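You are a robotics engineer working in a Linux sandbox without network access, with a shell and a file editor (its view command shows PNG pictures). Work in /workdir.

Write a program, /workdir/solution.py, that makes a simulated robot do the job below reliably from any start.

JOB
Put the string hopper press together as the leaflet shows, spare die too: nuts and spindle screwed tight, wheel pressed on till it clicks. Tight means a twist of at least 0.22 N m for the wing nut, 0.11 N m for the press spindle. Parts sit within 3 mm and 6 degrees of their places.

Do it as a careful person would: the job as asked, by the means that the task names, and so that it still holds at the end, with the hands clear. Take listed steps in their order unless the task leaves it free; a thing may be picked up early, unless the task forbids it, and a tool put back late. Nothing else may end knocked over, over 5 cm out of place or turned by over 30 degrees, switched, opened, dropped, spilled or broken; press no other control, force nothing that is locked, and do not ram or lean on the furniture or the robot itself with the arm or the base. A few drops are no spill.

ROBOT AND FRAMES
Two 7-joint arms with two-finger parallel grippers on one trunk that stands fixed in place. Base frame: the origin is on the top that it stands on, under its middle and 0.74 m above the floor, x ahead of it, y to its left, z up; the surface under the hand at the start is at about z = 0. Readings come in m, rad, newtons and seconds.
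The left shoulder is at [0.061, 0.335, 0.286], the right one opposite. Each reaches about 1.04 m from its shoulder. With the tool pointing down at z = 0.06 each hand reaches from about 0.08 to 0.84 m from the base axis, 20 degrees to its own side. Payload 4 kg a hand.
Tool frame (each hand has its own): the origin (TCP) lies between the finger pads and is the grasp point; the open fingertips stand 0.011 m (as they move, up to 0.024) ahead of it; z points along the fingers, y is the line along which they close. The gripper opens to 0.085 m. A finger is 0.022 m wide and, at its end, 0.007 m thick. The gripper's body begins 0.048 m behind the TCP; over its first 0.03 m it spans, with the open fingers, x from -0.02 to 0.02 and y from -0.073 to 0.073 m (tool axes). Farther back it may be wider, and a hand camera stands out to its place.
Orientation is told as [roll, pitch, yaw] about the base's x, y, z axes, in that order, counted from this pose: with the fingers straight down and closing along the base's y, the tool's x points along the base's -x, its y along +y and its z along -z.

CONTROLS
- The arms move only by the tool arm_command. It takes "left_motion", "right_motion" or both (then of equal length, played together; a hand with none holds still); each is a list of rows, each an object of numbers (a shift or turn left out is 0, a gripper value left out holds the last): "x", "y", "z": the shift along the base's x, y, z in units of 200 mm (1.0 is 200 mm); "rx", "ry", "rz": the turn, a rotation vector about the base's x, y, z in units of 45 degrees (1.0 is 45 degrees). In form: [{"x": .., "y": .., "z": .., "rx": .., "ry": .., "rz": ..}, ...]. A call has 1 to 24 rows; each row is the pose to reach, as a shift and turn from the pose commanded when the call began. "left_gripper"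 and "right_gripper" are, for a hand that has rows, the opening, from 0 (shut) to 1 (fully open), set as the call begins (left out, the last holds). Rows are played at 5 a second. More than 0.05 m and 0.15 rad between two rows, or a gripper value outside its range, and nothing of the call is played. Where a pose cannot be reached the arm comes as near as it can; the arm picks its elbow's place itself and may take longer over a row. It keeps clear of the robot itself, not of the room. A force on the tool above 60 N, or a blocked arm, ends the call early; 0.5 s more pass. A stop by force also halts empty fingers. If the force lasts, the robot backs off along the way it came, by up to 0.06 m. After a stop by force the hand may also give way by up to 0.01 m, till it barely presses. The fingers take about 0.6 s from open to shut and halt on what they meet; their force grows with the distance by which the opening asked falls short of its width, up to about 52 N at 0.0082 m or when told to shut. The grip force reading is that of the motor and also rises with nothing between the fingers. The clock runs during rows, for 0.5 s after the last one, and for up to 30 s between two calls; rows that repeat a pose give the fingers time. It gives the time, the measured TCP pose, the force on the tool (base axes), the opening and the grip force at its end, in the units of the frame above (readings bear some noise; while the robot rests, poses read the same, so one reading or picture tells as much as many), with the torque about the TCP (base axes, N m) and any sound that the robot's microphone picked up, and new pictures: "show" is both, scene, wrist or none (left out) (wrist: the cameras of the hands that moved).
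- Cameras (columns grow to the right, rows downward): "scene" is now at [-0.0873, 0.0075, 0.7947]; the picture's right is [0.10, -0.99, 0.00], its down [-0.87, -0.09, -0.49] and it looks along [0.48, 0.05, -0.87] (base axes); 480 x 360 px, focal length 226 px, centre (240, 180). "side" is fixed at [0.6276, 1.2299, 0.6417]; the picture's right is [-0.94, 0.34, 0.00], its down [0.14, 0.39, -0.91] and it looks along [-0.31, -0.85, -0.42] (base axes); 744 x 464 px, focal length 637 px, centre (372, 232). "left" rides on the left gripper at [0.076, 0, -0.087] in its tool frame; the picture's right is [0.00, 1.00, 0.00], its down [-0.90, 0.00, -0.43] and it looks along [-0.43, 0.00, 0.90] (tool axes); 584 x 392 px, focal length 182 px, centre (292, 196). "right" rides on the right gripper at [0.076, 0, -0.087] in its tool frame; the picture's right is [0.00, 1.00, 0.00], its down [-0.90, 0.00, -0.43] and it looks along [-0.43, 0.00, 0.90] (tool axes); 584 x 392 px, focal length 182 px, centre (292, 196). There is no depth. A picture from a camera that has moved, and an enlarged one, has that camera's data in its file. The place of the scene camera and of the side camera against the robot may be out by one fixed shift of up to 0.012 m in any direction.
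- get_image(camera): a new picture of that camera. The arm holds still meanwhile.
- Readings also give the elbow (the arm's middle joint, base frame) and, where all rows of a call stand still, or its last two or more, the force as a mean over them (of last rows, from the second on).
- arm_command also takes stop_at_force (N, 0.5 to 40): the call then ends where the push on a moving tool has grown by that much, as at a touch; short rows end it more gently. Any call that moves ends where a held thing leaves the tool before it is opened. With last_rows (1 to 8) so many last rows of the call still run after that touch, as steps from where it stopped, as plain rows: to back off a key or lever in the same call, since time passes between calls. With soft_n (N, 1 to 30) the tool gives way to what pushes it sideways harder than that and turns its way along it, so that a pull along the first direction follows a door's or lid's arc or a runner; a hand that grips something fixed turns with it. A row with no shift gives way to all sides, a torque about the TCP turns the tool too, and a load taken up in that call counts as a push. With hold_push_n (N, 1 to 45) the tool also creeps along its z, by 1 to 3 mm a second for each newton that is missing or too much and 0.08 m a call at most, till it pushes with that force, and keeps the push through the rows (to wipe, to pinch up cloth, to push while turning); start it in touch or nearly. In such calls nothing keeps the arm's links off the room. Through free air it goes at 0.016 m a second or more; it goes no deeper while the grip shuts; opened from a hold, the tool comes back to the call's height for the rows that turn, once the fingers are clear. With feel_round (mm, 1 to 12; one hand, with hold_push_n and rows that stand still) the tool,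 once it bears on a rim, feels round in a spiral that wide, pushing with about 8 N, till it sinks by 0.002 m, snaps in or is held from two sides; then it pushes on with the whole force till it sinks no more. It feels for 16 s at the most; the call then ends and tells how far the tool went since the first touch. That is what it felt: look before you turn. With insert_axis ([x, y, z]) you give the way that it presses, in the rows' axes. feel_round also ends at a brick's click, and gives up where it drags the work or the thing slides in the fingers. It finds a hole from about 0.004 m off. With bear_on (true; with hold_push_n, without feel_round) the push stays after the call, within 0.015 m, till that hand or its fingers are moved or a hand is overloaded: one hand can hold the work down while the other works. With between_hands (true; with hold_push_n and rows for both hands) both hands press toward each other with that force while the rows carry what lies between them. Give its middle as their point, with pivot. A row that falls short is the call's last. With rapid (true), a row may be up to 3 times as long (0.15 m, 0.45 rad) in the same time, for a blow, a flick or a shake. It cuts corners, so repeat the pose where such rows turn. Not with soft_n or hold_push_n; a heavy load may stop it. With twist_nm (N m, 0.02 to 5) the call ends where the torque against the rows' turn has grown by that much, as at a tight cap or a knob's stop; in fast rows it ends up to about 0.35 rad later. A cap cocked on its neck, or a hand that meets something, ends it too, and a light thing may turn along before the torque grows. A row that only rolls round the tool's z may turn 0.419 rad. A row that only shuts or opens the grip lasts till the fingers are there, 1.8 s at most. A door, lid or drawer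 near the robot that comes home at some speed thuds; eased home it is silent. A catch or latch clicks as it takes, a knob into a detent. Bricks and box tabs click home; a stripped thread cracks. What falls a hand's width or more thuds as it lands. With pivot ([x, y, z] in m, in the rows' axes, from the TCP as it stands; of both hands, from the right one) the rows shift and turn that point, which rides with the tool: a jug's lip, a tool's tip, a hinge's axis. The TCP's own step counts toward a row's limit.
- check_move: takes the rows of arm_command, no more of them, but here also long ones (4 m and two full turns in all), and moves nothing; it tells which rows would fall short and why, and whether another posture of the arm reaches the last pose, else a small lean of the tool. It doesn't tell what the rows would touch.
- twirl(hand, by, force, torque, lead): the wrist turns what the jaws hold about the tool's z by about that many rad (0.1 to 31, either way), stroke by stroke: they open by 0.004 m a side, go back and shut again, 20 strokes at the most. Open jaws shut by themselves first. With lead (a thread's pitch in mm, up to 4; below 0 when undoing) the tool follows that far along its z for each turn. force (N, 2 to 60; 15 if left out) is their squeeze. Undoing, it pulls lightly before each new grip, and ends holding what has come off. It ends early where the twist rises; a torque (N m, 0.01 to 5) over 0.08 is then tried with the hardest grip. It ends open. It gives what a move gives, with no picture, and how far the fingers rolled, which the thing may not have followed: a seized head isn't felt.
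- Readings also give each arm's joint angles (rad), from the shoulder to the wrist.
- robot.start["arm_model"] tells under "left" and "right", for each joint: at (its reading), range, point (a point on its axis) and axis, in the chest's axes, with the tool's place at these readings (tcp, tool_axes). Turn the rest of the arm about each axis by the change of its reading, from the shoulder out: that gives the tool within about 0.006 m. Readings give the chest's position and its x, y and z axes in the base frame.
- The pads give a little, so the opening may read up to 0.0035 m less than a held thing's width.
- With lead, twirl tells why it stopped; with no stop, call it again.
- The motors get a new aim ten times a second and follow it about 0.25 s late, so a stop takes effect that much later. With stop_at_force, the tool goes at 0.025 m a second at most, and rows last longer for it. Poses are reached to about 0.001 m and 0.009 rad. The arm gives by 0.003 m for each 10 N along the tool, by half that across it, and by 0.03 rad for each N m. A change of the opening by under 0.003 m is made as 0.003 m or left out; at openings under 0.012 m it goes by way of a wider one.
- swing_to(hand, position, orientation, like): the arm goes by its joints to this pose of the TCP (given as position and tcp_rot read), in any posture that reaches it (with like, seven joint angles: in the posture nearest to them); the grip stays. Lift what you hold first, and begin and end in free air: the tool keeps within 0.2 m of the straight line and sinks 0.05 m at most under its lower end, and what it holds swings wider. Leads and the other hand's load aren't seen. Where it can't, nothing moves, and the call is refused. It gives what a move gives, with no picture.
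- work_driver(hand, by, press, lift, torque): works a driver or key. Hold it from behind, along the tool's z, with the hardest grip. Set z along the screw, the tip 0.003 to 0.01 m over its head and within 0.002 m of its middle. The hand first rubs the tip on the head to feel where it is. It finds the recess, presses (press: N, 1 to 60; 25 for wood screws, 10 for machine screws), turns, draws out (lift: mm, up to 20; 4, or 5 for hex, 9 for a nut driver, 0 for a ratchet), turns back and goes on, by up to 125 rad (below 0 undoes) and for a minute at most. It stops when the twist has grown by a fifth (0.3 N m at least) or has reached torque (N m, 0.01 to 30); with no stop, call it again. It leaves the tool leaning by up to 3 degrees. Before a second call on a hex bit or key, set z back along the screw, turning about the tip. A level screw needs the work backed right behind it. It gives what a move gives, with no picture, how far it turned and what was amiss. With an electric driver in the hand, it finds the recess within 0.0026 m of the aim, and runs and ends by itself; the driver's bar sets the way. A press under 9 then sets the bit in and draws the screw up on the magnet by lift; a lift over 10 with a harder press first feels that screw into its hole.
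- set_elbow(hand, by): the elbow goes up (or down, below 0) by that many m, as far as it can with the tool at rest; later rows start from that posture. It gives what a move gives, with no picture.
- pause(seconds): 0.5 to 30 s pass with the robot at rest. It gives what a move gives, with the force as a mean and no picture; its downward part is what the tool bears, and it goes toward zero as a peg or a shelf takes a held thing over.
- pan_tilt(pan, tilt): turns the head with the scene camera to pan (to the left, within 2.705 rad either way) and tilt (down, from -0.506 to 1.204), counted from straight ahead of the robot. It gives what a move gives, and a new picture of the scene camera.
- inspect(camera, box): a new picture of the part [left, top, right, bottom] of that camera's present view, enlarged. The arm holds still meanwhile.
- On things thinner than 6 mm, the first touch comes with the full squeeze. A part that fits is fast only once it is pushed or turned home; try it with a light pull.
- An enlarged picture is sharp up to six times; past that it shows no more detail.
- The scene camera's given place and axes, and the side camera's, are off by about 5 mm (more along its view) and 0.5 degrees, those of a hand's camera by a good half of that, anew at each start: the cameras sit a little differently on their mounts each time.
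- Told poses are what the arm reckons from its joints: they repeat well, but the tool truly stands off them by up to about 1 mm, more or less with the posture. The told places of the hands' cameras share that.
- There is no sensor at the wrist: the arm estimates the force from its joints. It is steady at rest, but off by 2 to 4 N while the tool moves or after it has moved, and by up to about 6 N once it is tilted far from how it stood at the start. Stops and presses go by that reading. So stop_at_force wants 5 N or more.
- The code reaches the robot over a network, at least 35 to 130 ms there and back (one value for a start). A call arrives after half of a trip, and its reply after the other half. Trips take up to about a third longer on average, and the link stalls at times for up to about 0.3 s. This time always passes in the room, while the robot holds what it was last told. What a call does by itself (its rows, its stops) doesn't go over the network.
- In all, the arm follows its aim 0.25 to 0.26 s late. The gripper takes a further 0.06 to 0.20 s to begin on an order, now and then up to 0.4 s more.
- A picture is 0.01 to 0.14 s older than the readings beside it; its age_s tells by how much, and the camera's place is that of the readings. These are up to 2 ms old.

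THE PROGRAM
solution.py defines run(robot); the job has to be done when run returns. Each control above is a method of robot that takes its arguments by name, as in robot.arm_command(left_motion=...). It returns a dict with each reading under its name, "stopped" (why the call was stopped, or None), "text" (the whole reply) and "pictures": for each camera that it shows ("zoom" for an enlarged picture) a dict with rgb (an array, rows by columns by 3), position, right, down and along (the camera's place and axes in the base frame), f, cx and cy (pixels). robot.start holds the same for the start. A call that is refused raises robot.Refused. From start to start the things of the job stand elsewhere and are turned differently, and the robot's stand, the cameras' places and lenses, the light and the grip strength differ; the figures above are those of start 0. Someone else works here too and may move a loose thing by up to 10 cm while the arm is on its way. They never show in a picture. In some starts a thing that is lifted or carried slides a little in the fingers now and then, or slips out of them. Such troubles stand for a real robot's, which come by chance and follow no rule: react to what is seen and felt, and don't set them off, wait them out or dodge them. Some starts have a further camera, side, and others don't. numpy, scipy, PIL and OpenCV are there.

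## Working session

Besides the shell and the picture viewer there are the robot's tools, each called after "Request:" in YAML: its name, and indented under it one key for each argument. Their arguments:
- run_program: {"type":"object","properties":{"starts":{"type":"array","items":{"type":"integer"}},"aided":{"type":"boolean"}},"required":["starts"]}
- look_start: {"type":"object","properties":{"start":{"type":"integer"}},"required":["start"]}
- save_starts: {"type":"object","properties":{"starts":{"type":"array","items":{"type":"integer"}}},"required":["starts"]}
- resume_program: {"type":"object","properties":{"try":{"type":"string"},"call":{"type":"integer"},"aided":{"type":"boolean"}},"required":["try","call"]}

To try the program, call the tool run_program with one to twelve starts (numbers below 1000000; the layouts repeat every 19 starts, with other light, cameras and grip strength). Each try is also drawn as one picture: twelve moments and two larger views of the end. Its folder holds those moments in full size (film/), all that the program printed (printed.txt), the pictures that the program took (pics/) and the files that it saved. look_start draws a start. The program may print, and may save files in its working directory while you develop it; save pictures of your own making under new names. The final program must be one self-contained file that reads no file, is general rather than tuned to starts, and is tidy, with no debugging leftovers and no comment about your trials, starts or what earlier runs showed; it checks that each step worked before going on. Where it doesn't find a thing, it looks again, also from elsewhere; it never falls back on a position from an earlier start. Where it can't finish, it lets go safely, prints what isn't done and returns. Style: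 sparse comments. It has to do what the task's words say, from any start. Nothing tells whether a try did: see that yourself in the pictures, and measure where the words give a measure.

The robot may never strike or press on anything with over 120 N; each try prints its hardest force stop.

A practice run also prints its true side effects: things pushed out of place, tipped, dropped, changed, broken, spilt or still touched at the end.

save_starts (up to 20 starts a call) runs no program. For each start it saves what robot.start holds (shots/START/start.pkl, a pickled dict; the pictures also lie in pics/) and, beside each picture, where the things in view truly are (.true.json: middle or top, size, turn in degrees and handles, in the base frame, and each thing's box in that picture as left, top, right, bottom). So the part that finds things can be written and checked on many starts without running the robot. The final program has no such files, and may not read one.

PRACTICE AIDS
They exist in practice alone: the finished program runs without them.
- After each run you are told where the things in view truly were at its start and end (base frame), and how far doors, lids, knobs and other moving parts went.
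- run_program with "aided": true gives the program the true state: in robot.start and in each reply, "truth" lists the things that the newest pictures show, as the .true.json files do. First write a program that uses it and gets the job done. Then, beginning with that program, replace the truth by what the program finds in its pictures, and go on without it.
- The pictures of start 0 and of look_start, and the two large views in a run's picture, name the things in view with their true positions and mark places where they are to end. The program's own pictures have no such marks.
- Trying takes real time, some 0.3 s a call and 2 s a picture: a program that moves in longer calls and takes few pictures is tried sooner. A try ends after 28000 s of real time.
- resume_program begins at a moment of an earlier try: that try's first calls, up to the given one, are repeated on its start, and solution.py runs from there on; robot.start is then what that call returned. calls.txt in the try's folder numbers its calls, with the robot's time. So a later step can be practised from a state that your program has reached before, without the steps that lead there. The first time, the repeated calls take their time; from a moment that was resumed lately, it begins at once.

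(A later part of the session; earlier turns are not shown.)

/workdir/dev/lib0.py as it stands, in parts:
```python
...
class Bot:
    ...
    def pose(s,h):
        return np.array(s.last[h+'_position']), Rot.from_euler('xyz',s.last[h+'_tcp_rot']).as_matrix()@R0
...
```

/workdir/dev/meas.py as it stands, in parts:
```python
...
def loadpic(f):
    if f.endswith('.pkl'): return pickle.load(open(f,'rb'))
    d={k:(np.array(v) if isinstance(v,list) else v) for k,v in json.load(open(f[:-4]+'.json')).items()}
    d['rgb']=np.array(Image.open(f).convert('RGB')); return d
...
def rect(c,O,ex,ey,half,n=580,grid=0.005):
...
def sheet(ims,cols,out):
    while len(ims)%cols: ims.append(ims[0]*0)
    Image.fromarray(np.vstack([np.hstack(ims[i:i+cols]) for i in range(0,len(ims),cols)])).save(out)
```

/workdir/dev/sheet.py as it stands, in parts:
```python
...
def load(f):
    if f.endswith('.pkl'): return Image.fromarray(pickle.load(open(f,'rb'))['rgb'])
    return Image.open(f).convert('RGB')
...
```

View /workdir/pics/a.png

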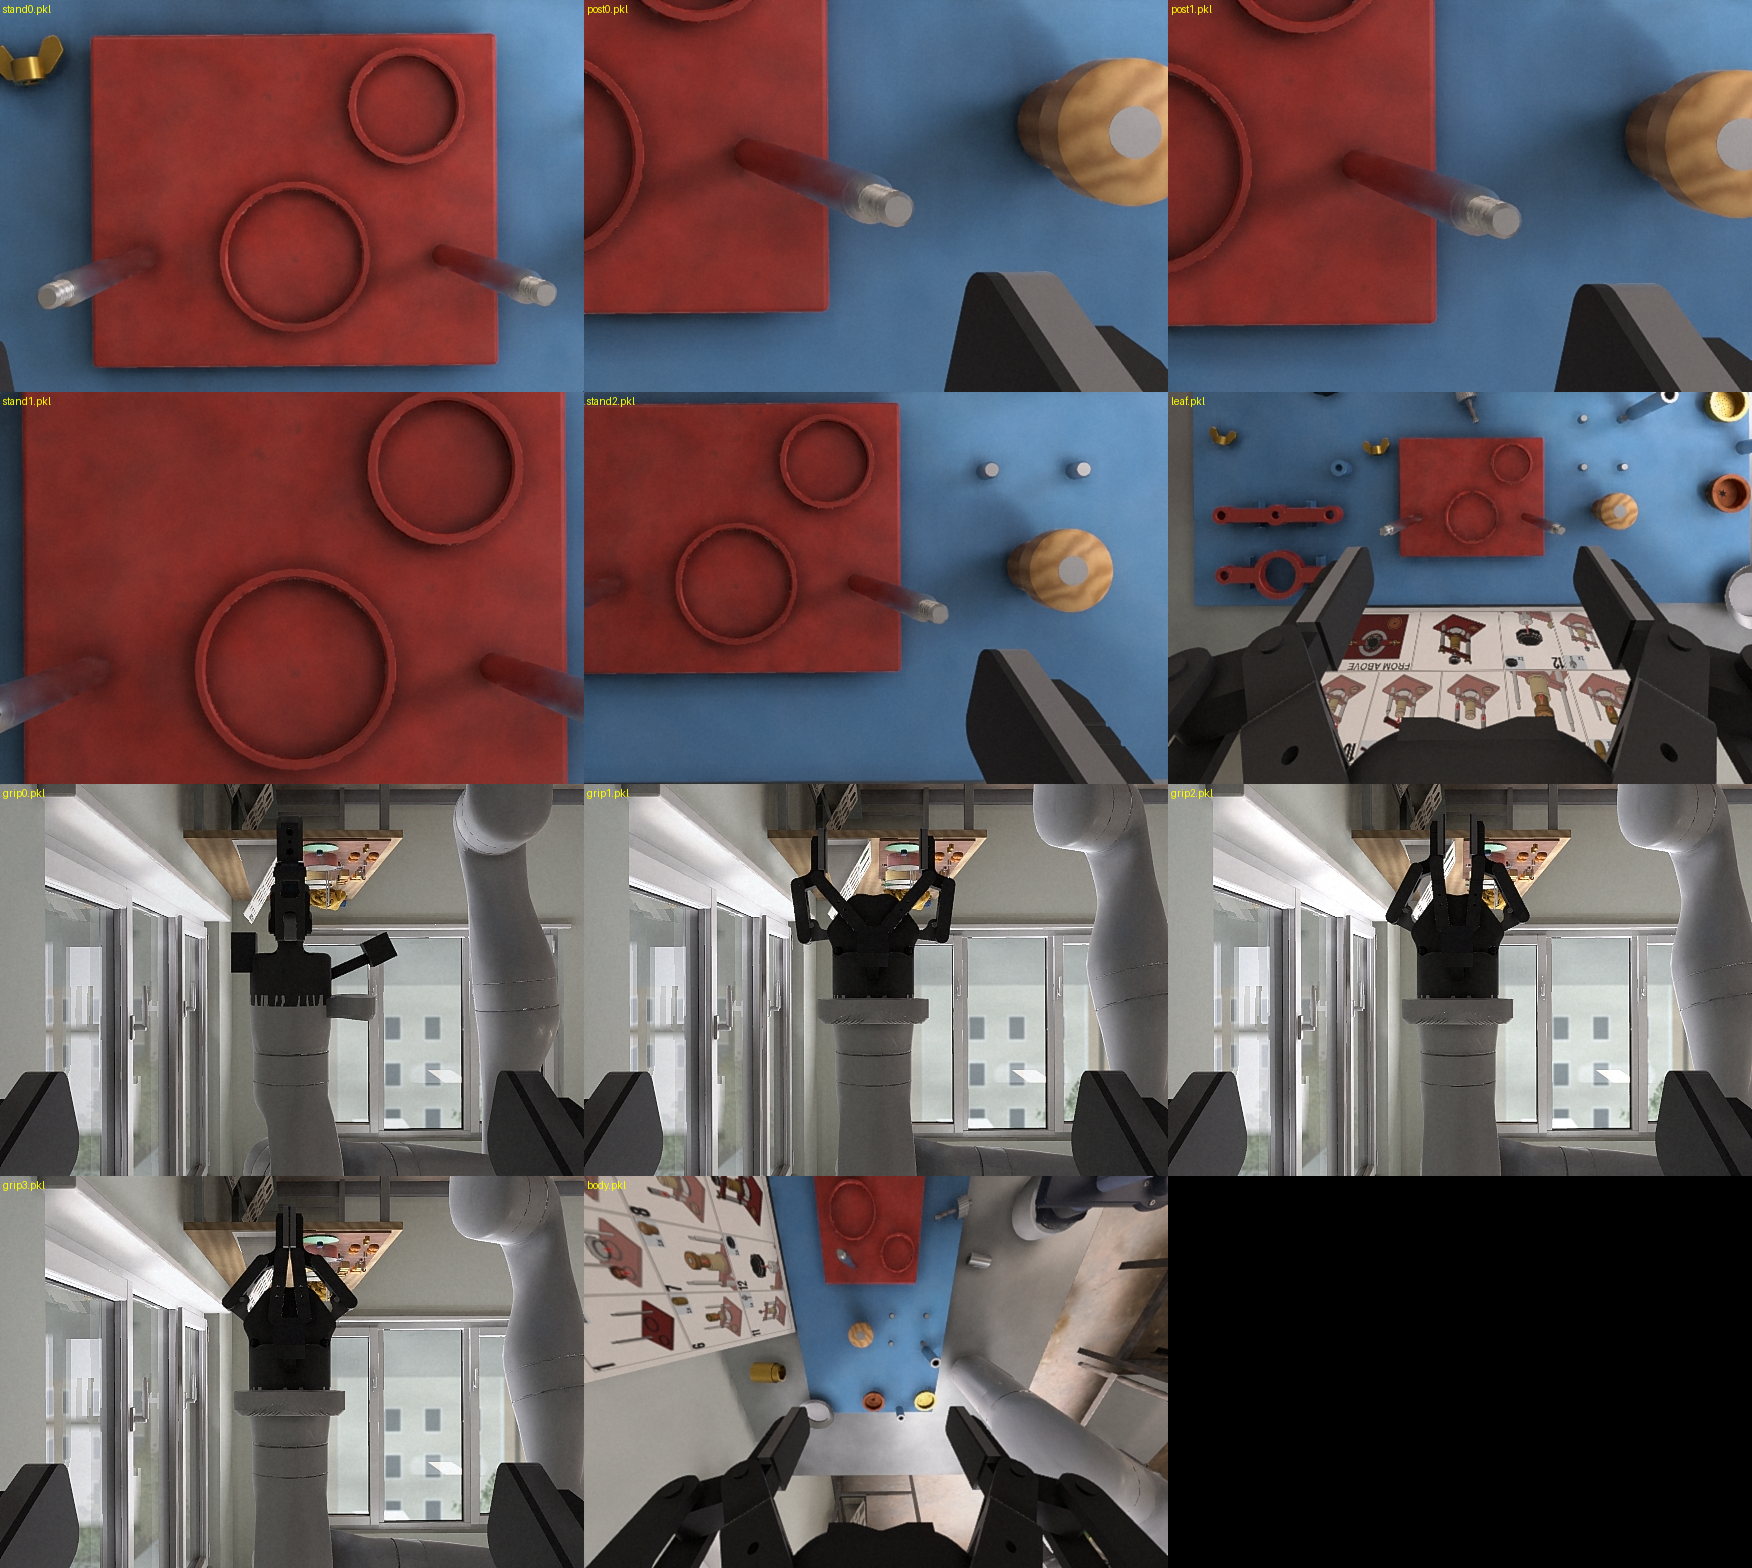

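```bash
cd /workdir; python3 - <<'E'
import sys; sys.path.insert(0,'dev')
from meas import *
d='runs/005_start0/'
X=np.array([1.,0,0]);Y=np.array([0,1.,0]);Z=np.array([0,0,1.])
def g(c): c['rgb']=(255*(c['rgb']/255)**.6).astype('u1'); return c
ims=[]
for j in range(4):
    c=g(loadpic(d+f'grip{j}.pkl')); p,R=c['tool']
    ims.append(rect(c,p-R[:,2]*0.1,R[:,0] if j==0 else R[:,1],R[:,2],0.13,grid=0.01))
ims.append(rect(loadpic(d+'stand0.pkl'),[0.31,0.015,0.022],Y,X,0.125,grid=0.01))
ims.append(rect(loadpic('runs/004_start0/wheel0.pkl'),[0.122,-0.213,0.02],Y,X,0.04,grid=0.005))
sheet(ims,3,'pics/a.png')
c=loadpic('runs/003_start0/pics/006_scene.png')
Image.fromarray(rect(c,[0.35,0,0.0],-Y,-X,0.8,n=1000,grid=0.05)).save('pics/b.png')
E
```

```text
(no output)
```

View /workdir/pics/a.png

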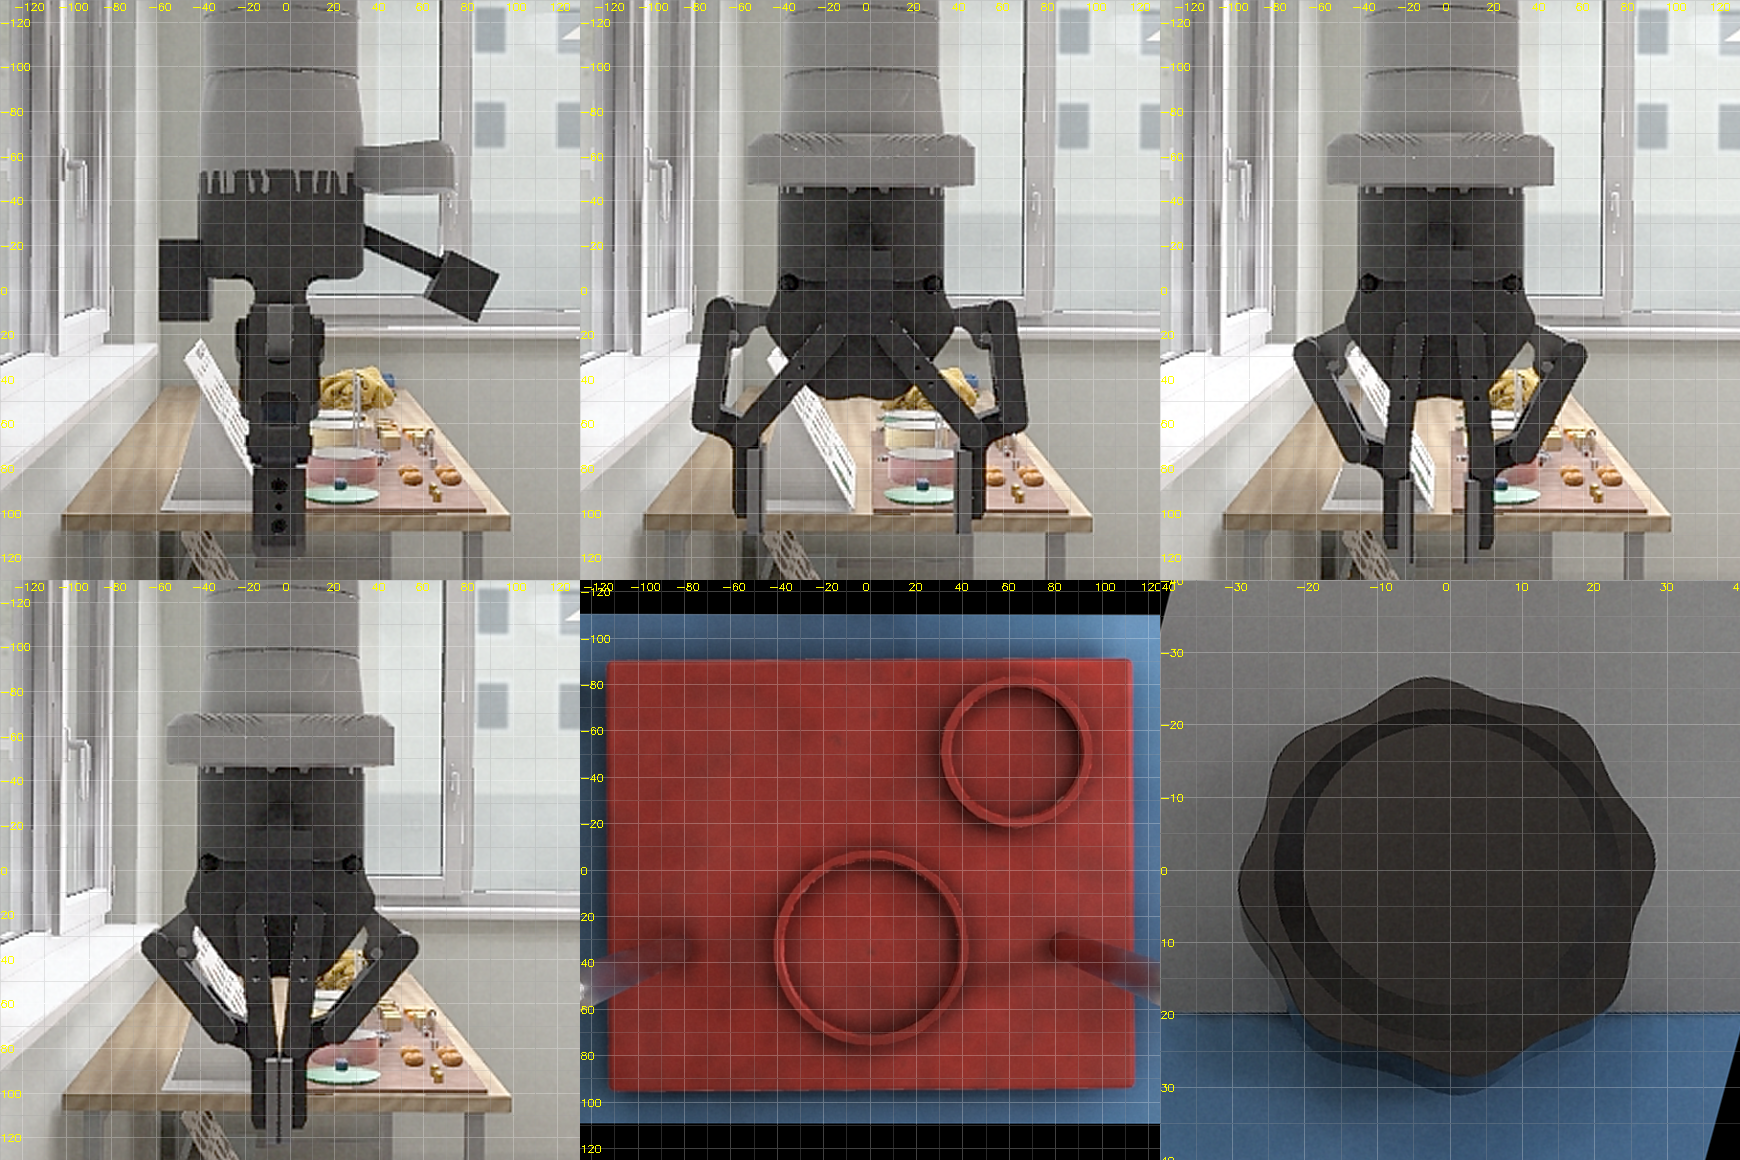

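View /workdir/pics/b.png

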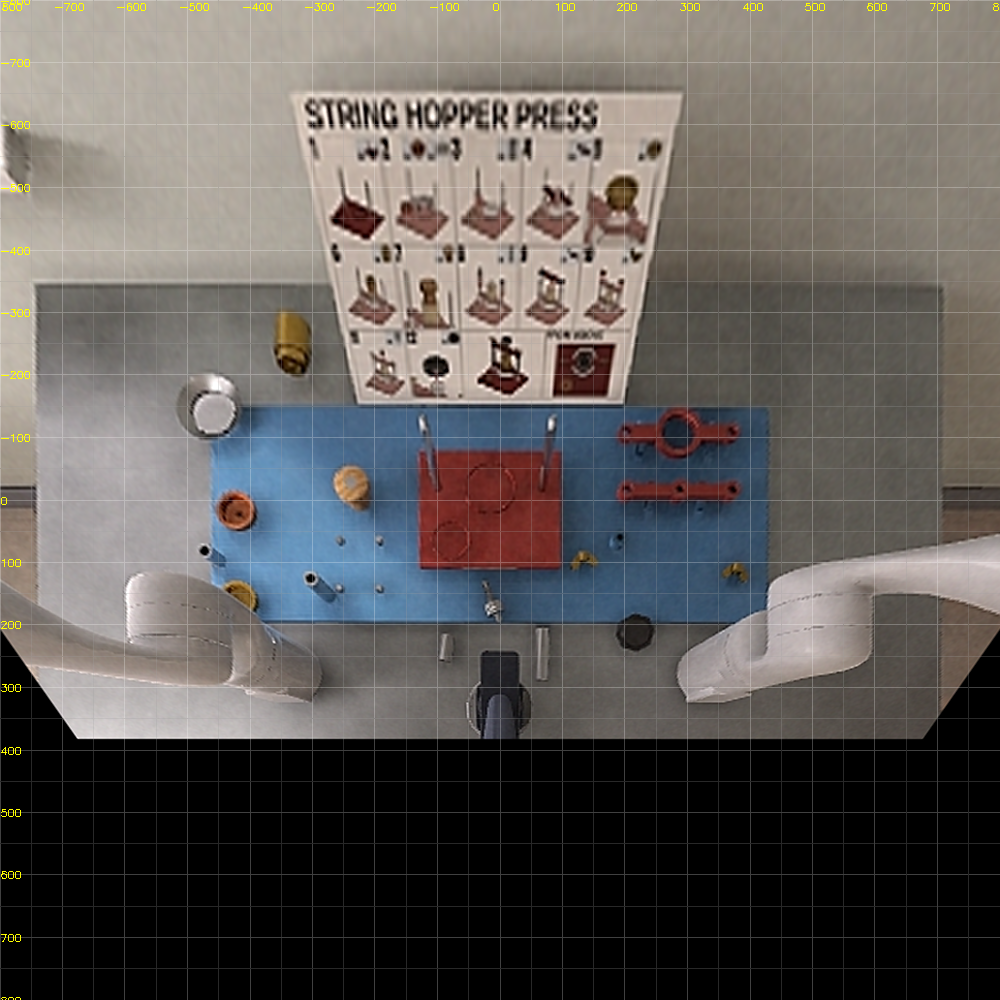

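```bash
cd /workdir; python3 - <<'E'
import sys; sys.path.insert(0,'dev')
from meas import *
X=np.array([1.,0,0]);Y=np.array([0,1.,0]);Z=np.array([0,0,1.])
ims=[]
c=pickle.load(open('shots/1/start.pkl','rb'))['pictures']['side']
ims.append(rect(c,[0.0,0,0.25],-X,-Z,0.3,grid=0.025))
c=pickle.load(open('shots/0/start.pkl','rb'))['pictures']['side']
ims.append(rect(c,[0.6,0.23,0.15],-X,-Z,0.2,grid=0.025))
c=loadpic('runs/005_start0/leaf.pkl')
ims.append(rect(c,[0.3,0.015,0.02],Y,X,0.3,grid=0.025))
for s in (1,8,11):
    c=pickle.load(open(f'shots/{s}/start.pkl','rb'))['pictures']['scene']
    br=[t for t in json.load(open(f'shots/{s}/pics/000_scene.true.json'))['things'] if t['name']=='top bridge'][0]['centre']
    ims.append(rect(c,[br[0]-0.025,br[1]+0.29,0.0],-Y,-X,0.75,grid=0.1))
sheet(ims,3,'pics/a.png')
E
```

```text
(no output)
```

View /workdir/pics/a.png

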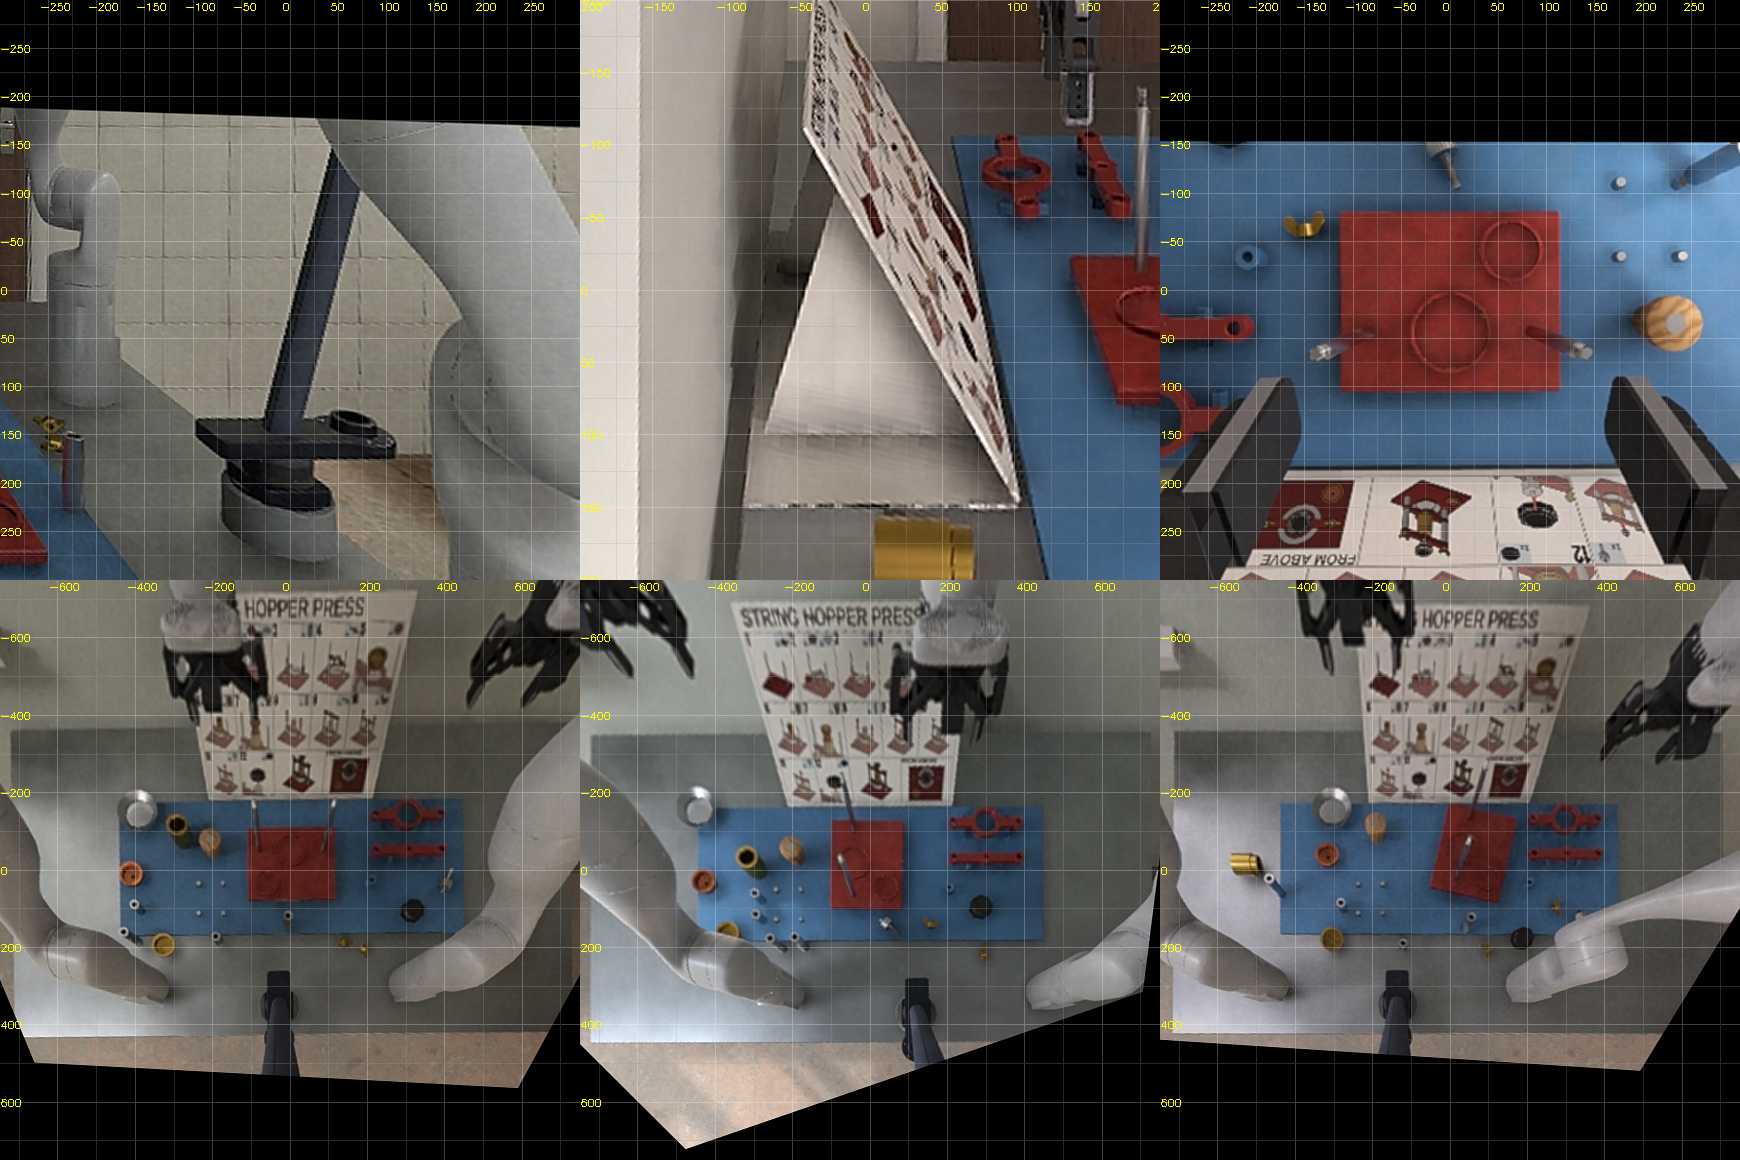

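```bash
mkdir -p /workdir/dev/src; cd /workdir/dev/src; cat > 00_head.py <<'E'
"""Assembles the string hopper press in the order of its leaflet.

Parts are found and measured by fitting models of their shapes to the edges in
the hand cameras' pictures. Grips and arm postures are chosen against the same
models, and every step is checked by sight or by feel before the next begins.
"""
from dataclasses import dataclass
from functools import cached_property, lru_cache

import cv2
import numpy as np
from scipy import ndimage
from scipy.spatial.transform import Rotation

MM = 1e-3
DEG = np.pi / 180
X, Y, Z = np.eye(3)
DOWN = np.diag([-1.0, 1.0, -1.0])
HANDS = ("left", "right")


class Setback(Exception):
    """An attempt did not work out and may be tried afresh."""


# ---------------------------------------------------------------- geometry

def norm(v):
    return np.linalg.norm(v, axis=-1)


def unit(v):
    return v / np.maximum(norm(v), 1e-12)[..., None]


def turn(rotvec):
    return Rotation.from_rotvec(rotvec).as_matrix()


def rotvec(R):
    return Rotation.from_matrix(R).as_rotvec()


def frame(p=(0, 0, 0), R=np.eye(3)):
    T = np.eye(4)
    T[:3, :3], T[:3, 3] = R, p
    return T


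def spin(angle):
    return frame(R=turn(angle * Z))


def inverse(T):
    return np.linalg.inv(T)


def carry(T, points):
    return points @ np.swapaxes(T[..., :3, :3], -1, -2) + (T[:3, 3] if T.ndim == 2 else T[..., None, :3, 3])


def shifted(T, offset):
    T = T.copy()
    T[..., :3, 3] += offset
    return T


def twisted(T, twist, about):
    R = turn(twist[3:])
    return frame(about + twist[:3] - R @ about, R) @ T


def swing_between(a, b):
    """The least rotation that takes direction a to direction b."""
    axis = np.cross(a, b)
    return turn(unit(axis) * np.arctan2(norm(axis), a @ b))


def angle_between(a, b):
    return np.arctan2(norm(np.cross(a, b)), (a * b).sum(-1))


def heading(angle):
    return np.array([np.cos(angle), np.sin(angle), 0.0])


def along(a, b, step):
    n = max(1, int(round(norm(b - a) / step)))
    return a + (np.arange(n)[:, None] + 0.5) / n * (b - a)

E
cat > 10_shapes.py <<'E'

# ------------------------------------------------------------------ shapes

class Solid:
    """A body made from a polygon, with a distance field of that polygon."""

    def __init__(self, polygon, pose):
        self.polygon = np.array(polygon, float) * MM
        self.pose, self.unpose = pose, inverse(pose)
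        self.sides = list(zip(self.polygon, np.roll(self.polygon, -1, 0)))
        ways = unit(np.roll(self.polygon, -1, 0) - self.polygon)
        self.corners = self.polygon[(ways * np.roll(ways, 1, 0)).sum(1) < np.cos(25 * DEG)]

    @cached_property
    def field(self):
        lo, hi = self.polygon.min(0) - 0.02, self.polygon.max(0) + 0.02
        cell = max((hi - lo).max() / 500, 0.2 * MM)
        grid = np.stack(np.meshgrid(*(np.arange(a, b + cell, cell) for a, b in zip(lo, hi)), indexing="ij"), -1)
        gap, inside = np.full(grid.shape[:2], np.inf), np.zeros(grid.shape[:2], bool)
        for a, b in self.sides:
            rel, side = grid - a, b - a
            if isinstance(self, Prism) or a[0] > 0 or b[0] > 0:
                share = np.clip(rel @ side / (side @ side), 0, 1)
                gap = np.minimum(gap, norm(rel - share[..., None] * side))
            if side[1]:
                crosses = (rel[..., 1] < 0) != (rel[..., 1] < side[1])
                inside ^= crosses & (rel[..., 0] + 1e-9 < rel[..., 1] * side[0] / side[1])
        return lo, cell, np.where(inside, -gap, gap)

    def planar(self, u, v):
        lo, cell, field = self.field
        i, j = (u - lo[0]) / cell, (v - lo[1]) / cell
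        ci, cj = np.clip(i, 0, field.shape[0] - 1), np.clip(j, 0, field.shape[1] - 1)
        return field[(ci + 0.5).astype(int), (cj + 0.5).astype(int)] + cell * np.hypot(i - ci, j - cj)

    def blocks(self, points, eye):
        """Whether this body lies between each point and the eye."""
        points, eye = carry(self.unpose, points), carry(self.unpose, eye)
        rays = unit(eye - points)
        slopes = 1 / np.where(np.abs(rays) < 1e-9, 1e-9, rays)
        a, b = (self.box[0] - points) * slopes, (self.box[1] - points) * slopes
        near = np.maximum(np.minimum(a, b).max(1), 0)
        far = np.minimum(np.maximum(a, b).min(1), norm(eye - points))
        hit = far > near
        if hit.any():
            t = near[hit, None] + (far - near)[hit, None] * np.linspace(0.1, 0.98, 28) ** 1.5
            hit[hit] = self.distance(points[hit, None] + t[..., None] * rays[hit, None]).min(1) < -0.25 * MM
        return hit


class Lathe(Solid):
    """A (radius, height) profile in mm, counterclockwise, revolved about z."""

    def __init__(self, profile, at=(0, 0, 0)):
        super().__init__(profile, frame(np.array(at) * MM))
        r, (z0, z1) = self.polygon[:, 0].max(), (self.polygon[:, 1].min(), self.polygon[:, 1].max())
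        self.box = np.array([[-r, -r, z0], [r, r, z1]])

    def distance(self, p):
        return self.planar(np.hypot(p[..., 0], p[..., 1]), p[..., 2])

    def edges(self, eye, step):
        for r, z in self.corners[self.corners[:, 0] > 0]:
            a = np.linspace(0, 2 * np.pi, max(8, int(2 * np.pi * r / step)), endpoint=False)
            yield np.c_[r * np.cos(a), r * np.sin(a), z + 0 * a], np.c_[-np.sin(a), np.cos(a), 0 * a]
        for (r0, z0), (r1, z1) in self.sides:
            if z1 - z0 > 1.6 * MM:
                cosine = (r0 + (r1 - r0) / (z1 - z0) * (eye[2] - z0)) / max(np.hypot(*eye[:2]), 1e-9)
                for sign in (-1, 1) if abs(cosine) < 1 else ():
                    out = heading(np.arctan2(eye[1], eye[0]) + sign * np.arccos(cosine))
                    yield line(r0 * out + z0 * Z, r1 * out + z1 * Z, step)


class Prism(Solid):
    """An outline in mm, drawn out from z0 to z1."""

    def __init__(self, outline, z0, z1, pose=np.eye(4)):
        super().__init__(outline, pose)
        self.box = np.c_[[self.polygon.min(0), self.polygon.max(0)], [z0 * MM, z1 * MM]]

    def distance(self, p):
        flat = self.planar(p[..., 0], p[..., 1])
        high = np.maximum(self.box[0, 2] - p[..., 2], p[..., 2] - self.box[1, 2])
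        return np.minimum(np.maximum(flat, high), 0) + np.hypot(np.maximum(flat, 0), np.maximum(high, 0))

    def edges(self, eye, step):
        z0, z1 = self.box[:, 2]
        for a, b in self.sides:
            for z in (z0, z1):
                yield line(np.r_[a, z], np.r_[b, z], step)
        for a in self.corners if z1 - z0 > 6 * MM else ():
            yield line(np.r_[a, z0], np.r_[a, z1], step)


def line(a, b, step):
    points = along(a, b, step)
    return points, np.tile(unit(b - a), (len(points), 1))


def block(x0, x1, y0, y1, z0, z1):
    return Prism([(x0, y0), (x1, y0), (x1, y1), (x0, y1)], z0, z1)


def sleeve(bore, outer, z0, z1, chamfer, at=(0, 0, 0)):
    c = chamfer
    return Lathe([(bore + c, z0), (outer, z0), (outer, z1), (bore + c, z1), (bore, z1 - c), (bore, z0 + c)], at)


def rod(radius, z0, z1, at):
    return Lathe([(0, z0), (radius, z0), (radius, z1), (0, z1)], at)


class Shape:
    """Solids in a part's own frame: z is up and 0 at its foot, as it is fitted.

    order is its symmetry about z, 0 for round things.
    """

    def __init__(self, name, solids, colour=None, order=0):
        self.name, self.solids, self.colour, self.order = name, solids, colour, order
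        self.cloud = self.edges(np.array([1.0, 0, 0]), 3 * MM)[0]
        self.box = np.array([self.cloud.min(0), self.cloud.max(0)])
        self.middle = self.box.mean(0)
        self.height = self.box[1, 2]
        self.radius = norm(self.cloud - self.middle).max()

    def edges(self, eye, step):
        points, tangents = [], []
        for solid in self.solids:
            p, t = map(np.concatenate, zip(*solid.edges(carry(solid.unpose, eye), step)))
            points.append(carry(solid.pose, p))
            tangents.append(t @ solid.pose[:3, :3].T)
        return np.concatenate(points), np.concatenate(tangents)

    @cached_property
    def balls(self):
        """A row of balls (x, y, z, radius) that covers the shape."""
        size = np.ptp(self.box, axis=0)
        way = np.eye(3)[size.argmax()] * size.max() / 2
        centres = along(self.middle - way, self.middle + way, np.median(size) / 2)
        gaps = norm(self.cloud[:, None] - centres)
        owner = gaps.argmin(1)
        return np.c_[centres, [gaps[owner == i, i].max(initial=0.01) for i in range(len(centres))]]


UPRIGHT_PLANE = frame(R=turn(90 * DEG * X))
POST_X, POST_Y, BASE_TOP = 80, 30, 12
SPARE_AT = (-60, -50, 0)
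POST = [(0, 12), (6, 12), (6, 166), (4, 168), (4, 181), (3.2, 182), (0, 182)]
CUP = [(0, 0), (24.5, 0), (25.5, 1), (25.5, 12), (29.6, 12), (29.6, 18), (23.6, 18), (22.4, 16.8), (22.4, 4), (0, 4)]
WING = [(8.5, 3), (12, 3), (20.8, 14.5), (19.7, 21), (18, 22.8), (15.5, 23.1), (11.5, 22), (6.3, 12)]
LOBES = [(27.7 + 1.3 * np.cos(8 * a)) * heading(a)[:2] for a in np.arange(64) * np.pi / 32]
SOCKET_AT = (-45, -205, 0)

STAND = Shape("press stand", [
    block(-110, 110, -90, 90, 0, BASE_TOP),
    Lathe([(36.5, 12), (40, 12), (40, 18), (36.5, 18)], (0, POST_Y, 0)),
    Lathe([(27.5, 12), (31, 12), (31, 18), (27.5, 18)], SPARE_AT),
    Lathe(POST, (-POST_X, POST_Y, 0)), Lathe(POST, (POST_X, POST_Y, 0))], "red", 1)
DISH = Shape("catch dish", [Lathe([(0, 0), (34, 0), (34, 6), (50, 19), (50, 20), (32.6, 7), (32.6, 2), (0, 2)])], "steel")
STAR_DIE = Shape("star die", [Lathe(CUP)], "copper")
NOODLE_DIE = Shape("noodle die", [Lathe(CUP)], "brass")
SHORT_SPACER = Shape("short spacer", [sleeve(6.5, 11, 0, 40, 1.1)], "steel")
LONG_SPACER = Shape("long spacer", [sleeve(6.5, 11, 0, 80, 1.1)], "steel")
BRACKET = Shape("barrel bracket", [
    sleeve(26.3, 36, 0, 12, 1.5), block(34, 70, -11, 11, 0, 12), block(-70, -34, -11, 11, 0, 12),
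    sleeve(6.7, 13, 0, 12, 1.4, (POST_X, 0, 0)), sleeve(6.7, 13, 0, 12, 1.4, (-POST_X, 0, 0))], "red", 2)
BARREL = Shape("barrel", [Lathe([(18.5, 0), (21, 0), (22, 1), (22, 14), (25.5, 14), (25.5, 62), (20, 62), (18.5, 60.5)])], "brass")
PISTON = Shape("piston", [
    Lathe([(0, 0), (17, 0), (18, 1), (18, 36), (25.5, 36), (25.5, 52), (0, 52)]), rod(9, 51.9, 52, (0, 0, 0))], "wood")
BRIDGE = Shape("top bridge", [
    sleeve(5.3, 15, 0, 16, 1.2), block(11, 71, -10, 10, 0, 16), block(-71, -11, -10, 10, 0, 16),
    sleeve(6.7, 13, 0, 16, 1.4, (POST_X, 0, 0)), sleeve(6.7, 13, 0, 16, 1.4, (-POST_X, 0, 0))], "red", 2)
NUT = Shape("wing nut", [
    sleeve(4.2, 9, 0, 12, 0.8), Prism(WING, -2, 2, UPRIGHT_PLANE), Prism(WING, -2, 2, spin(np.pi) @ UPRIGHT_PLANE)], "brass", 2)
SPINDLE = Shape("press spindle", [
    Lathe([(0, 0), (4, 0), (4.8, 1), (4.8, 36), (15, 36), (15, 53), (4.2, 53), (4.2, 63.3), (3.5, 64), (0, 64)])], "steel")
WHEEL = Shape("hand wheel", [Prism(LOBES, 0, 14), Lathe([(0, 14), (22, 14), (20, 18), (0, 18)])], "black", 8)
SOCKET = Shape("socket", [Lathe([(5.4, 0), (12, 0), (12, 22), (6.6, 22), (5.4, 20.8)])])
MAT = Shape("mat", [block(-175, 175, -445, 445, -10, 0)], order=1)
FIXTURES = Shape("fixtures", [
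    *(rod(5.5, 0, 12, (x, y, 0)) for x in (-120, -45) for y in (175, 240)),
    *(block(91, 139, y - 5, y + 5, 0, 12) for y in (-342, -238)),
    *(block(6, 44, y - 5, y + 5, 0, 12) for y in (-327, -253))], order=1)
ROOM = Shape("leaflet and wall", [
    Prism([(180, -10), (390, -10), (390, 260), (325, 260)], -225, 225, UPRIGHT_PLANE),
    block(385, 600, -1200, 1200, -10, 1200)], order=1)


@dataclass(eq=False)
class Thing:
    shape: Shape
    pose: np.ndarray

    @property
    def middle(self):
        return carry(self.pose, self.shape.middle)

    @property
    def axis(self):
        return self.pose[:3, 2]

    def distance(self, points, reach=0.05):
        """Distances of points from the surface; beyond reach, a lower bound."""
        local = carry(inverse(self.pose), points)
        gaps = np.maximum(self.shape.box[0] - local, local - self.shape.box[1]).max(-1)
        near = gaps < reach
        if near.any():
            gaps[near] = np.min([s.distance(carry(s.unpose, local[near])) for s in self.shape.solids], 0)
        return gaps

    def blocks(self, points, eye):
        hidden = np.zeros(len(points), bool)
        rays = unit(points - eye)
        near = norm(np.cross(self.middle - eye, rays)) < self.shape.radius
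        if near.any():
            back = inverse(self.pose)
            local, eye = carry(back, points[near]), carry(back, eye)
            hidden[near] = np.any([s.blocks(local, eye) for s in self.shape.solids], 0)
        return hidden

E
cat > 20_body.py <<'E'

# -------------------------------------------------------- the robot's body

CAMERA_AT = np.array([0.076, 0, -0.087])
FULL_OPENING = 0.085
JOINT_MARGIN = 0.1


def chain(a, b, radius, step=None):
    a, b = np.array(a, float), np.array(b, float)
    n = int(np.ceil(norm(b - a) / (step or 1.1 * radius))) + 1
    return np.c_[np.linspace(a, b, n), np.full(n, radius)]


def fingertip(opening):
    """How far the fingertips stand ahead of the TCP."""
    return np.sqrt(0.0575 ** 2 - (opening / 2 - 0.0057) ** 2) - 0.033


@lru_cache(maxsize=None)
def _hand_balls(opening_mm):
    y, tip = opening_mm / 2, fingertip(opening_mm * MM) / MM
    share = opening_mm * MM / FULL_OPENING
    knuckle, driver = (y + 25.5, tip - 51), (55.5 + 6.6 * share, -64 - 23.6 * share)
    finger = [chain((-9, y + 2, tip - 2), (9, y + 2, tip - 2), 2, 6), chain((-9, y + 5, tip - 2), (9, y + 5, tip - 2), 2, 9),
              chain((-7.5, y + 3.5, tip - 7), (7.5, y + 3.5, tip - 7), 3.5, 7.5)]
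    for s in (-1, 1):
        finger += [chain((5 * s, y + 6.5, tip - 13), (5 * s, y + 6.5, tip - 36), 6.5, 8),
                   chain((10 * s, y + 9, tip - 45), (10 * s, 16, -75), 9, 16),
                   chain((6 * s, *knuckle), (6 * s, *driver), 9, 14)]
    finger = np.concatenate(finger + [chain((0, y + 14, tip - 47), (0, *knuckle), 10), chain((0, *driver), (0, 31, -84), 11, 16)])
    body = [chain((0, -14, -69), (0, 14, -69), 20, 14), chain((0, 0, -124), (0, 0, -310), 44, 35),
            *(chain((x, -18, -109), (x, 18, -109), 19, 18) for x in (-20, 20)),
            *(chain((-44, y, -95), (-44, y, -112), 15, 17) for y in (-8, 8)),
            chain((45, 0, -119), (70, 0, -108), 9, 25), chain((82, 0, -100), (82, 0, -100), 20),
            chain((62, -36, -156), (62, 36, -156), 21, 24)]
    return np.concatenate([finger, finger * [1, -1, 1, 1], *body]) * MM


def hand_balls(opening):
    """Balls (x, y, z, radius) in the tool frame that make up a hand."""
    return _hand_balls(int(round(np.clip(opening, 0, FULL_OPENING) / MM)))


def carry_balls(T, balls):
    centres = carry(T, balls[:, :3])
    return np.concatenate([centres, np.broadcast_to(balls[:, 3:], centres.shape[:-1] + (1,))], -1)


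def ball_gap(a, b):
    """The least gap between the balls a[..., :, :] and the balls b."""
    return (norm(a[..., :, None, :3] - b[..., None, :, :3]) - a[..., :, None, 3] - b[..., None, :, 3]).min((-1, -2))


TRUNK = np.concatenate([
    chain((0, 0, 0), (0, 0, 0.045), 0.06), chain((0, 0, 0.1), (-0.16, 0, 0.75), 0.035),
    *(chain((-0.1, y, 0.095), (0.07, y, 0.095), 0.025) for y in (-0.015, 0.015)),
    chain((-0.1, -0.05, 0.79), (-0.1, 0.05, 0.79), 0.07)])


def wrap(a):
    return (a + np.pi) % (2 * np.pi) - np.pi


def zyz(R):
    """Both sets of z-y-z angles of rotations R, stacked on a new last-but-one axis."""
    a = np.stack([np.arctan2(R[..., 1, 2], R[..., 0, 2]), np.arccos(np.clip(R[..., 2, 2], -1, 1)),
                  np.arctan2(R[..., 2, 1], -R[..., 2, 0])], -1)
    return np.stack([a, wrap(a * [1, -1, 1] + [np.pi, 0, np.pi])], -2)


class Linkage:
    """Kinematics of one arm."""

    def __init__(self, start, hand):
        model, axes, origin = start["arm_model"][hand], np.array(start["chest axes"]).T, np.array(start["chest position"])
        self.at = np.array(model["at"])
        self.lo, self.hi = np.array(model["range"]).T
        self.points = np.array(model["point"]) @ axes.T + origin
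        self.axes = unit(np.array(model["axis"]) @ axes.T)
        self.cross = np.array([np.cross(np.eye(3), a) for a in self.axes])
        self.tool = frame(axes @ model["tcp"] + origin, turn(rotvec(axes @ np.array(model["tool_axes"]).T)))
        tool, points, axes = (a[0] for a in self.forward(np.zeros((1, 7))))
        self.signs = np.sign(axes.sum(1))
        self.tool_at_zero = tool[:3, :3]
        self.shoulder = np.r_[points[0, :2], points[1, 2]]
        self.upper, self.fore, self.wrist = np.diff([*points[[1, 3, 5], 2], tool[2, 3]])
        self.column = chain(self.shoulder * [1, 1, 0], self.shoulder, 0.055)

    def forward(self, q):
        """Tool poses, and a point and the axis of each joint, for rows of joint angles."""
        R, t = np.tile(np.eye(3), (len(q), 1, 1)), np.zeros((len(q), 3))
        points, axes = np.empty((2, len(q), 7, 3))
        for j, K in enumerate(self.cross):
            points[:, j], axes[:, j] = R @ self.points[j] + t, R @ self.axes[j]
            a = (q[:, j] - self.at[j])[:, None, None]
            R = R @ (np.eye(3) + np.sin(a) * K + (1 - np.cos(a)) * (K @ K))
            t = points[:, j] - R @ self.points[j]
        T = np.tile(np.eye(4), (len(q), 1, 1))
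        T[:, :3, :3], T[:, :3, 3] = R, t
        return T @ self.tool, points, axes

    def follow(self, q, goal, rounds=6):
        """The least change of each row of q that brings the tool to goal, and the miss."""
        for _ in range(rounds):
            T, points, axes = self.forward(q)
            miss = np.c_[goal[..., :3, 3] - T[:, :3, 3], 0.3 * rotvec(goal[..., :3, :3] @ T[:, :3, :3].transpose(0, 2, 1))]
            J = np.concatenate([np.cross(axes, T[:, None, :3, 3] - points), 0.3 * axes], 2)
            step = (J @ np.linalg.solve(J.transpose(0, 2, 1) @ J + 1e-4 * np.eye(6), miss[..., None]))[..., 0]
            q = q + step / np.maximum(1, np.abs(step).max(1) / 0.4)[:, None]
        return q, norm(miss)

    def postures(self, T, n=24):
        """Rough joint angles for tool poses T, all round the elbow's circle: (poses, 4n, 7), NaN if out of reach."""
        span = T[:, :3, 3] - self.wrist * T[:, :3, 2] - self.shoulder
        length, way = norm(span)[:, None, None], unit(span)[:, None]
        cosine = (self.upper ** 2 + length ** 2 - self.fore ** 2) / (2 * self.upper * length)
        sine = np.sqrt(np.where(np.abs(cosine) < 1, 1 - cosine ** 2, np.nan))
        side = unit(np.cross(way, Z + 1e-6 * X))
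        a = np.linspace(-0.62 * np.pi, 0.62 * np.pi, n)[None, :, None]
        upper = cosine * way + sine * (np.cos(a) * np.cross(side, way) + np.sin(a) * side)
        fore = (span[:, None] - self.upper * upper) / self.fore
        hinge = unit(np.cross(upper, fore))
        at_elbow = np.stack([np.cross(hinge, fore), hinge, fore], -2)
        q = np.empty((len(T), n, 2, 2, 7))
        q[..., :3] = zyz(np.stack([np.cross(hinge, upper), hinge, upper], -1))[:, :, :, None]
        q[..., 3] = angle_between(upper, fore)[:, :, None, None]
        q[..., 4:] = zyz(at_elbow @ (T[:, None, :3, :3] @ self.tool_at_zero.T))[:, :, None]
        return q.reshape(len(T), -1, 7) * self.signs

    def slack(self, q):
        return np.minimum(q - self.lo, self.hi - q).min(-1)

    def balls(self, q):
        """Tool poses and the balls of upper arm and forearm."""
        T, points, _ = self.forward(q)
        t = np.linspace(0, 1, 9)[1:, None]
        limbs = [points[:, a, None] + t * (points[:, b] - points[:, a])[:, None] for a, b in ((1, 3), (3, 5))]
        return T, np.concatenate([np.concatenate(limbs, 1), np.full((len(q), 16, 1), 0.055)], -1)

E
cd /workdir; cat > dev/t1.py <<'E'
import pickle,time,glob
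for f in sorted(glob.glob('dev/src/[012]*.py')): exec(open(f).read())
np.set_printoptions(precision=3,suppress=True)
st=pickle.load(open('shots/0/start.pkl','rb'))
for h in HANDS:
    L=Linkage(st,h); print(L.signs,L.upper,L.fore,L.wrist,L.shoulder)
    T=frame([0.35,0.1,0.1],turn([0,0.3,1])@DOWN)[None]
    q=L.postures(T)[0]; T2=L.forward(q)[0]; print(norm(T2[:,:3,3]-T[0,:3,3]).max(), np.abs(T2[:,:3,:3]-T[0,:3,:3]).max())
    q2,m=L.follow(q,T[0]); print(np.abs(q2-q).max(),m.max())
print(len(hand_balls(0.05)))
t=time.time()
for s in [STAND,DISH,STAR_DIE,NUT,WHEEL,MAT,ROOM,BRACKET,LONG_SPACER]:
    print(s.name,Thing(s,np.eye(4)).distance(np.array([[0,0,0.001],[0,0,0.03]])),s.balls.shape,s.balls[:,3].max(),time.time()-t)
import sys; sys.path.insert(0,'dev')
from meas import *
ims=[]
for j,w in enumerate([0.085,0.085,0.0224,0]):
    c=loadpic(f'runs/005_start0/grip{j}.pkl'); c['rgb']=(255*(c['rgb']/255)**.6).astype('u1'); p,R=c['tool']
    im=rect(c,p-R[:,2]*0.1-0.004*X-0.002*R[:,2],R[:,0] if j==0 else R[:,1],R[:,2],0.13,grid=0.1)
    for b in hand_balls(w): cv2.circle(im,(int(290+b[0 if j==0 else 1]*290/0.13),int(290+(b[2]+0.1)*290/0.13)),int(b[3]*290/.13),(255,0,0),1)
    ims.append(im)
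sheet(ims[:3],3,'pics/a.png')
E
python3 dev/t1.py
```

```text
[-1.  1.  1.  1.  1.  1.  1.] 0.42081028567208895 0.3143417066468931 0.3095000200951237 [0.06  0.33  0.286]
0.024815307149439768 0.000253110580341942
0.05583986920086792 5.242026695057325e-13
[ 1.  1. -1.  1. -1.  1. -1.] 0.4207854597795751 0.3143323566470375 0.3095034806371608 [ 0.06  -0.33   0.286]
0.024931778487193662 0.0006368766923299241
0.04012647840361039 2.161291393295119e-12
116
press stand [-0.001  0.014] (2, 4) 0.13930541985149034 0.09473705291748047
catch dish [-0.001  0.028] (2, 4) 0.05678908345800274 0.12761139869689941
star die [-0.001  0.026] (2, 4) 0.03427671895030566 0.15960049629211426
wing nut [0.004 0.014] (4, 4) 0.014932071917612044 0.21596693992614746
hand wheel [-0.001  0.012] (2, 4) 0.032790116233333465 0.8553464412689209
mat [0.001 0.03 ] (5, 4) 0.19635964735940814 0.8705918788909912
leaflet and wall [0.18 0.18] (4, 4) 0.7067532425688323 0.8717060089111328
barrel bracket [0.026 0.034] (5, 4) 0.03651827153563255 0.9433460235595703
long spacer [0.007 0.007] (7, 4) 0.012440747125726872 0.9623608589172363
```

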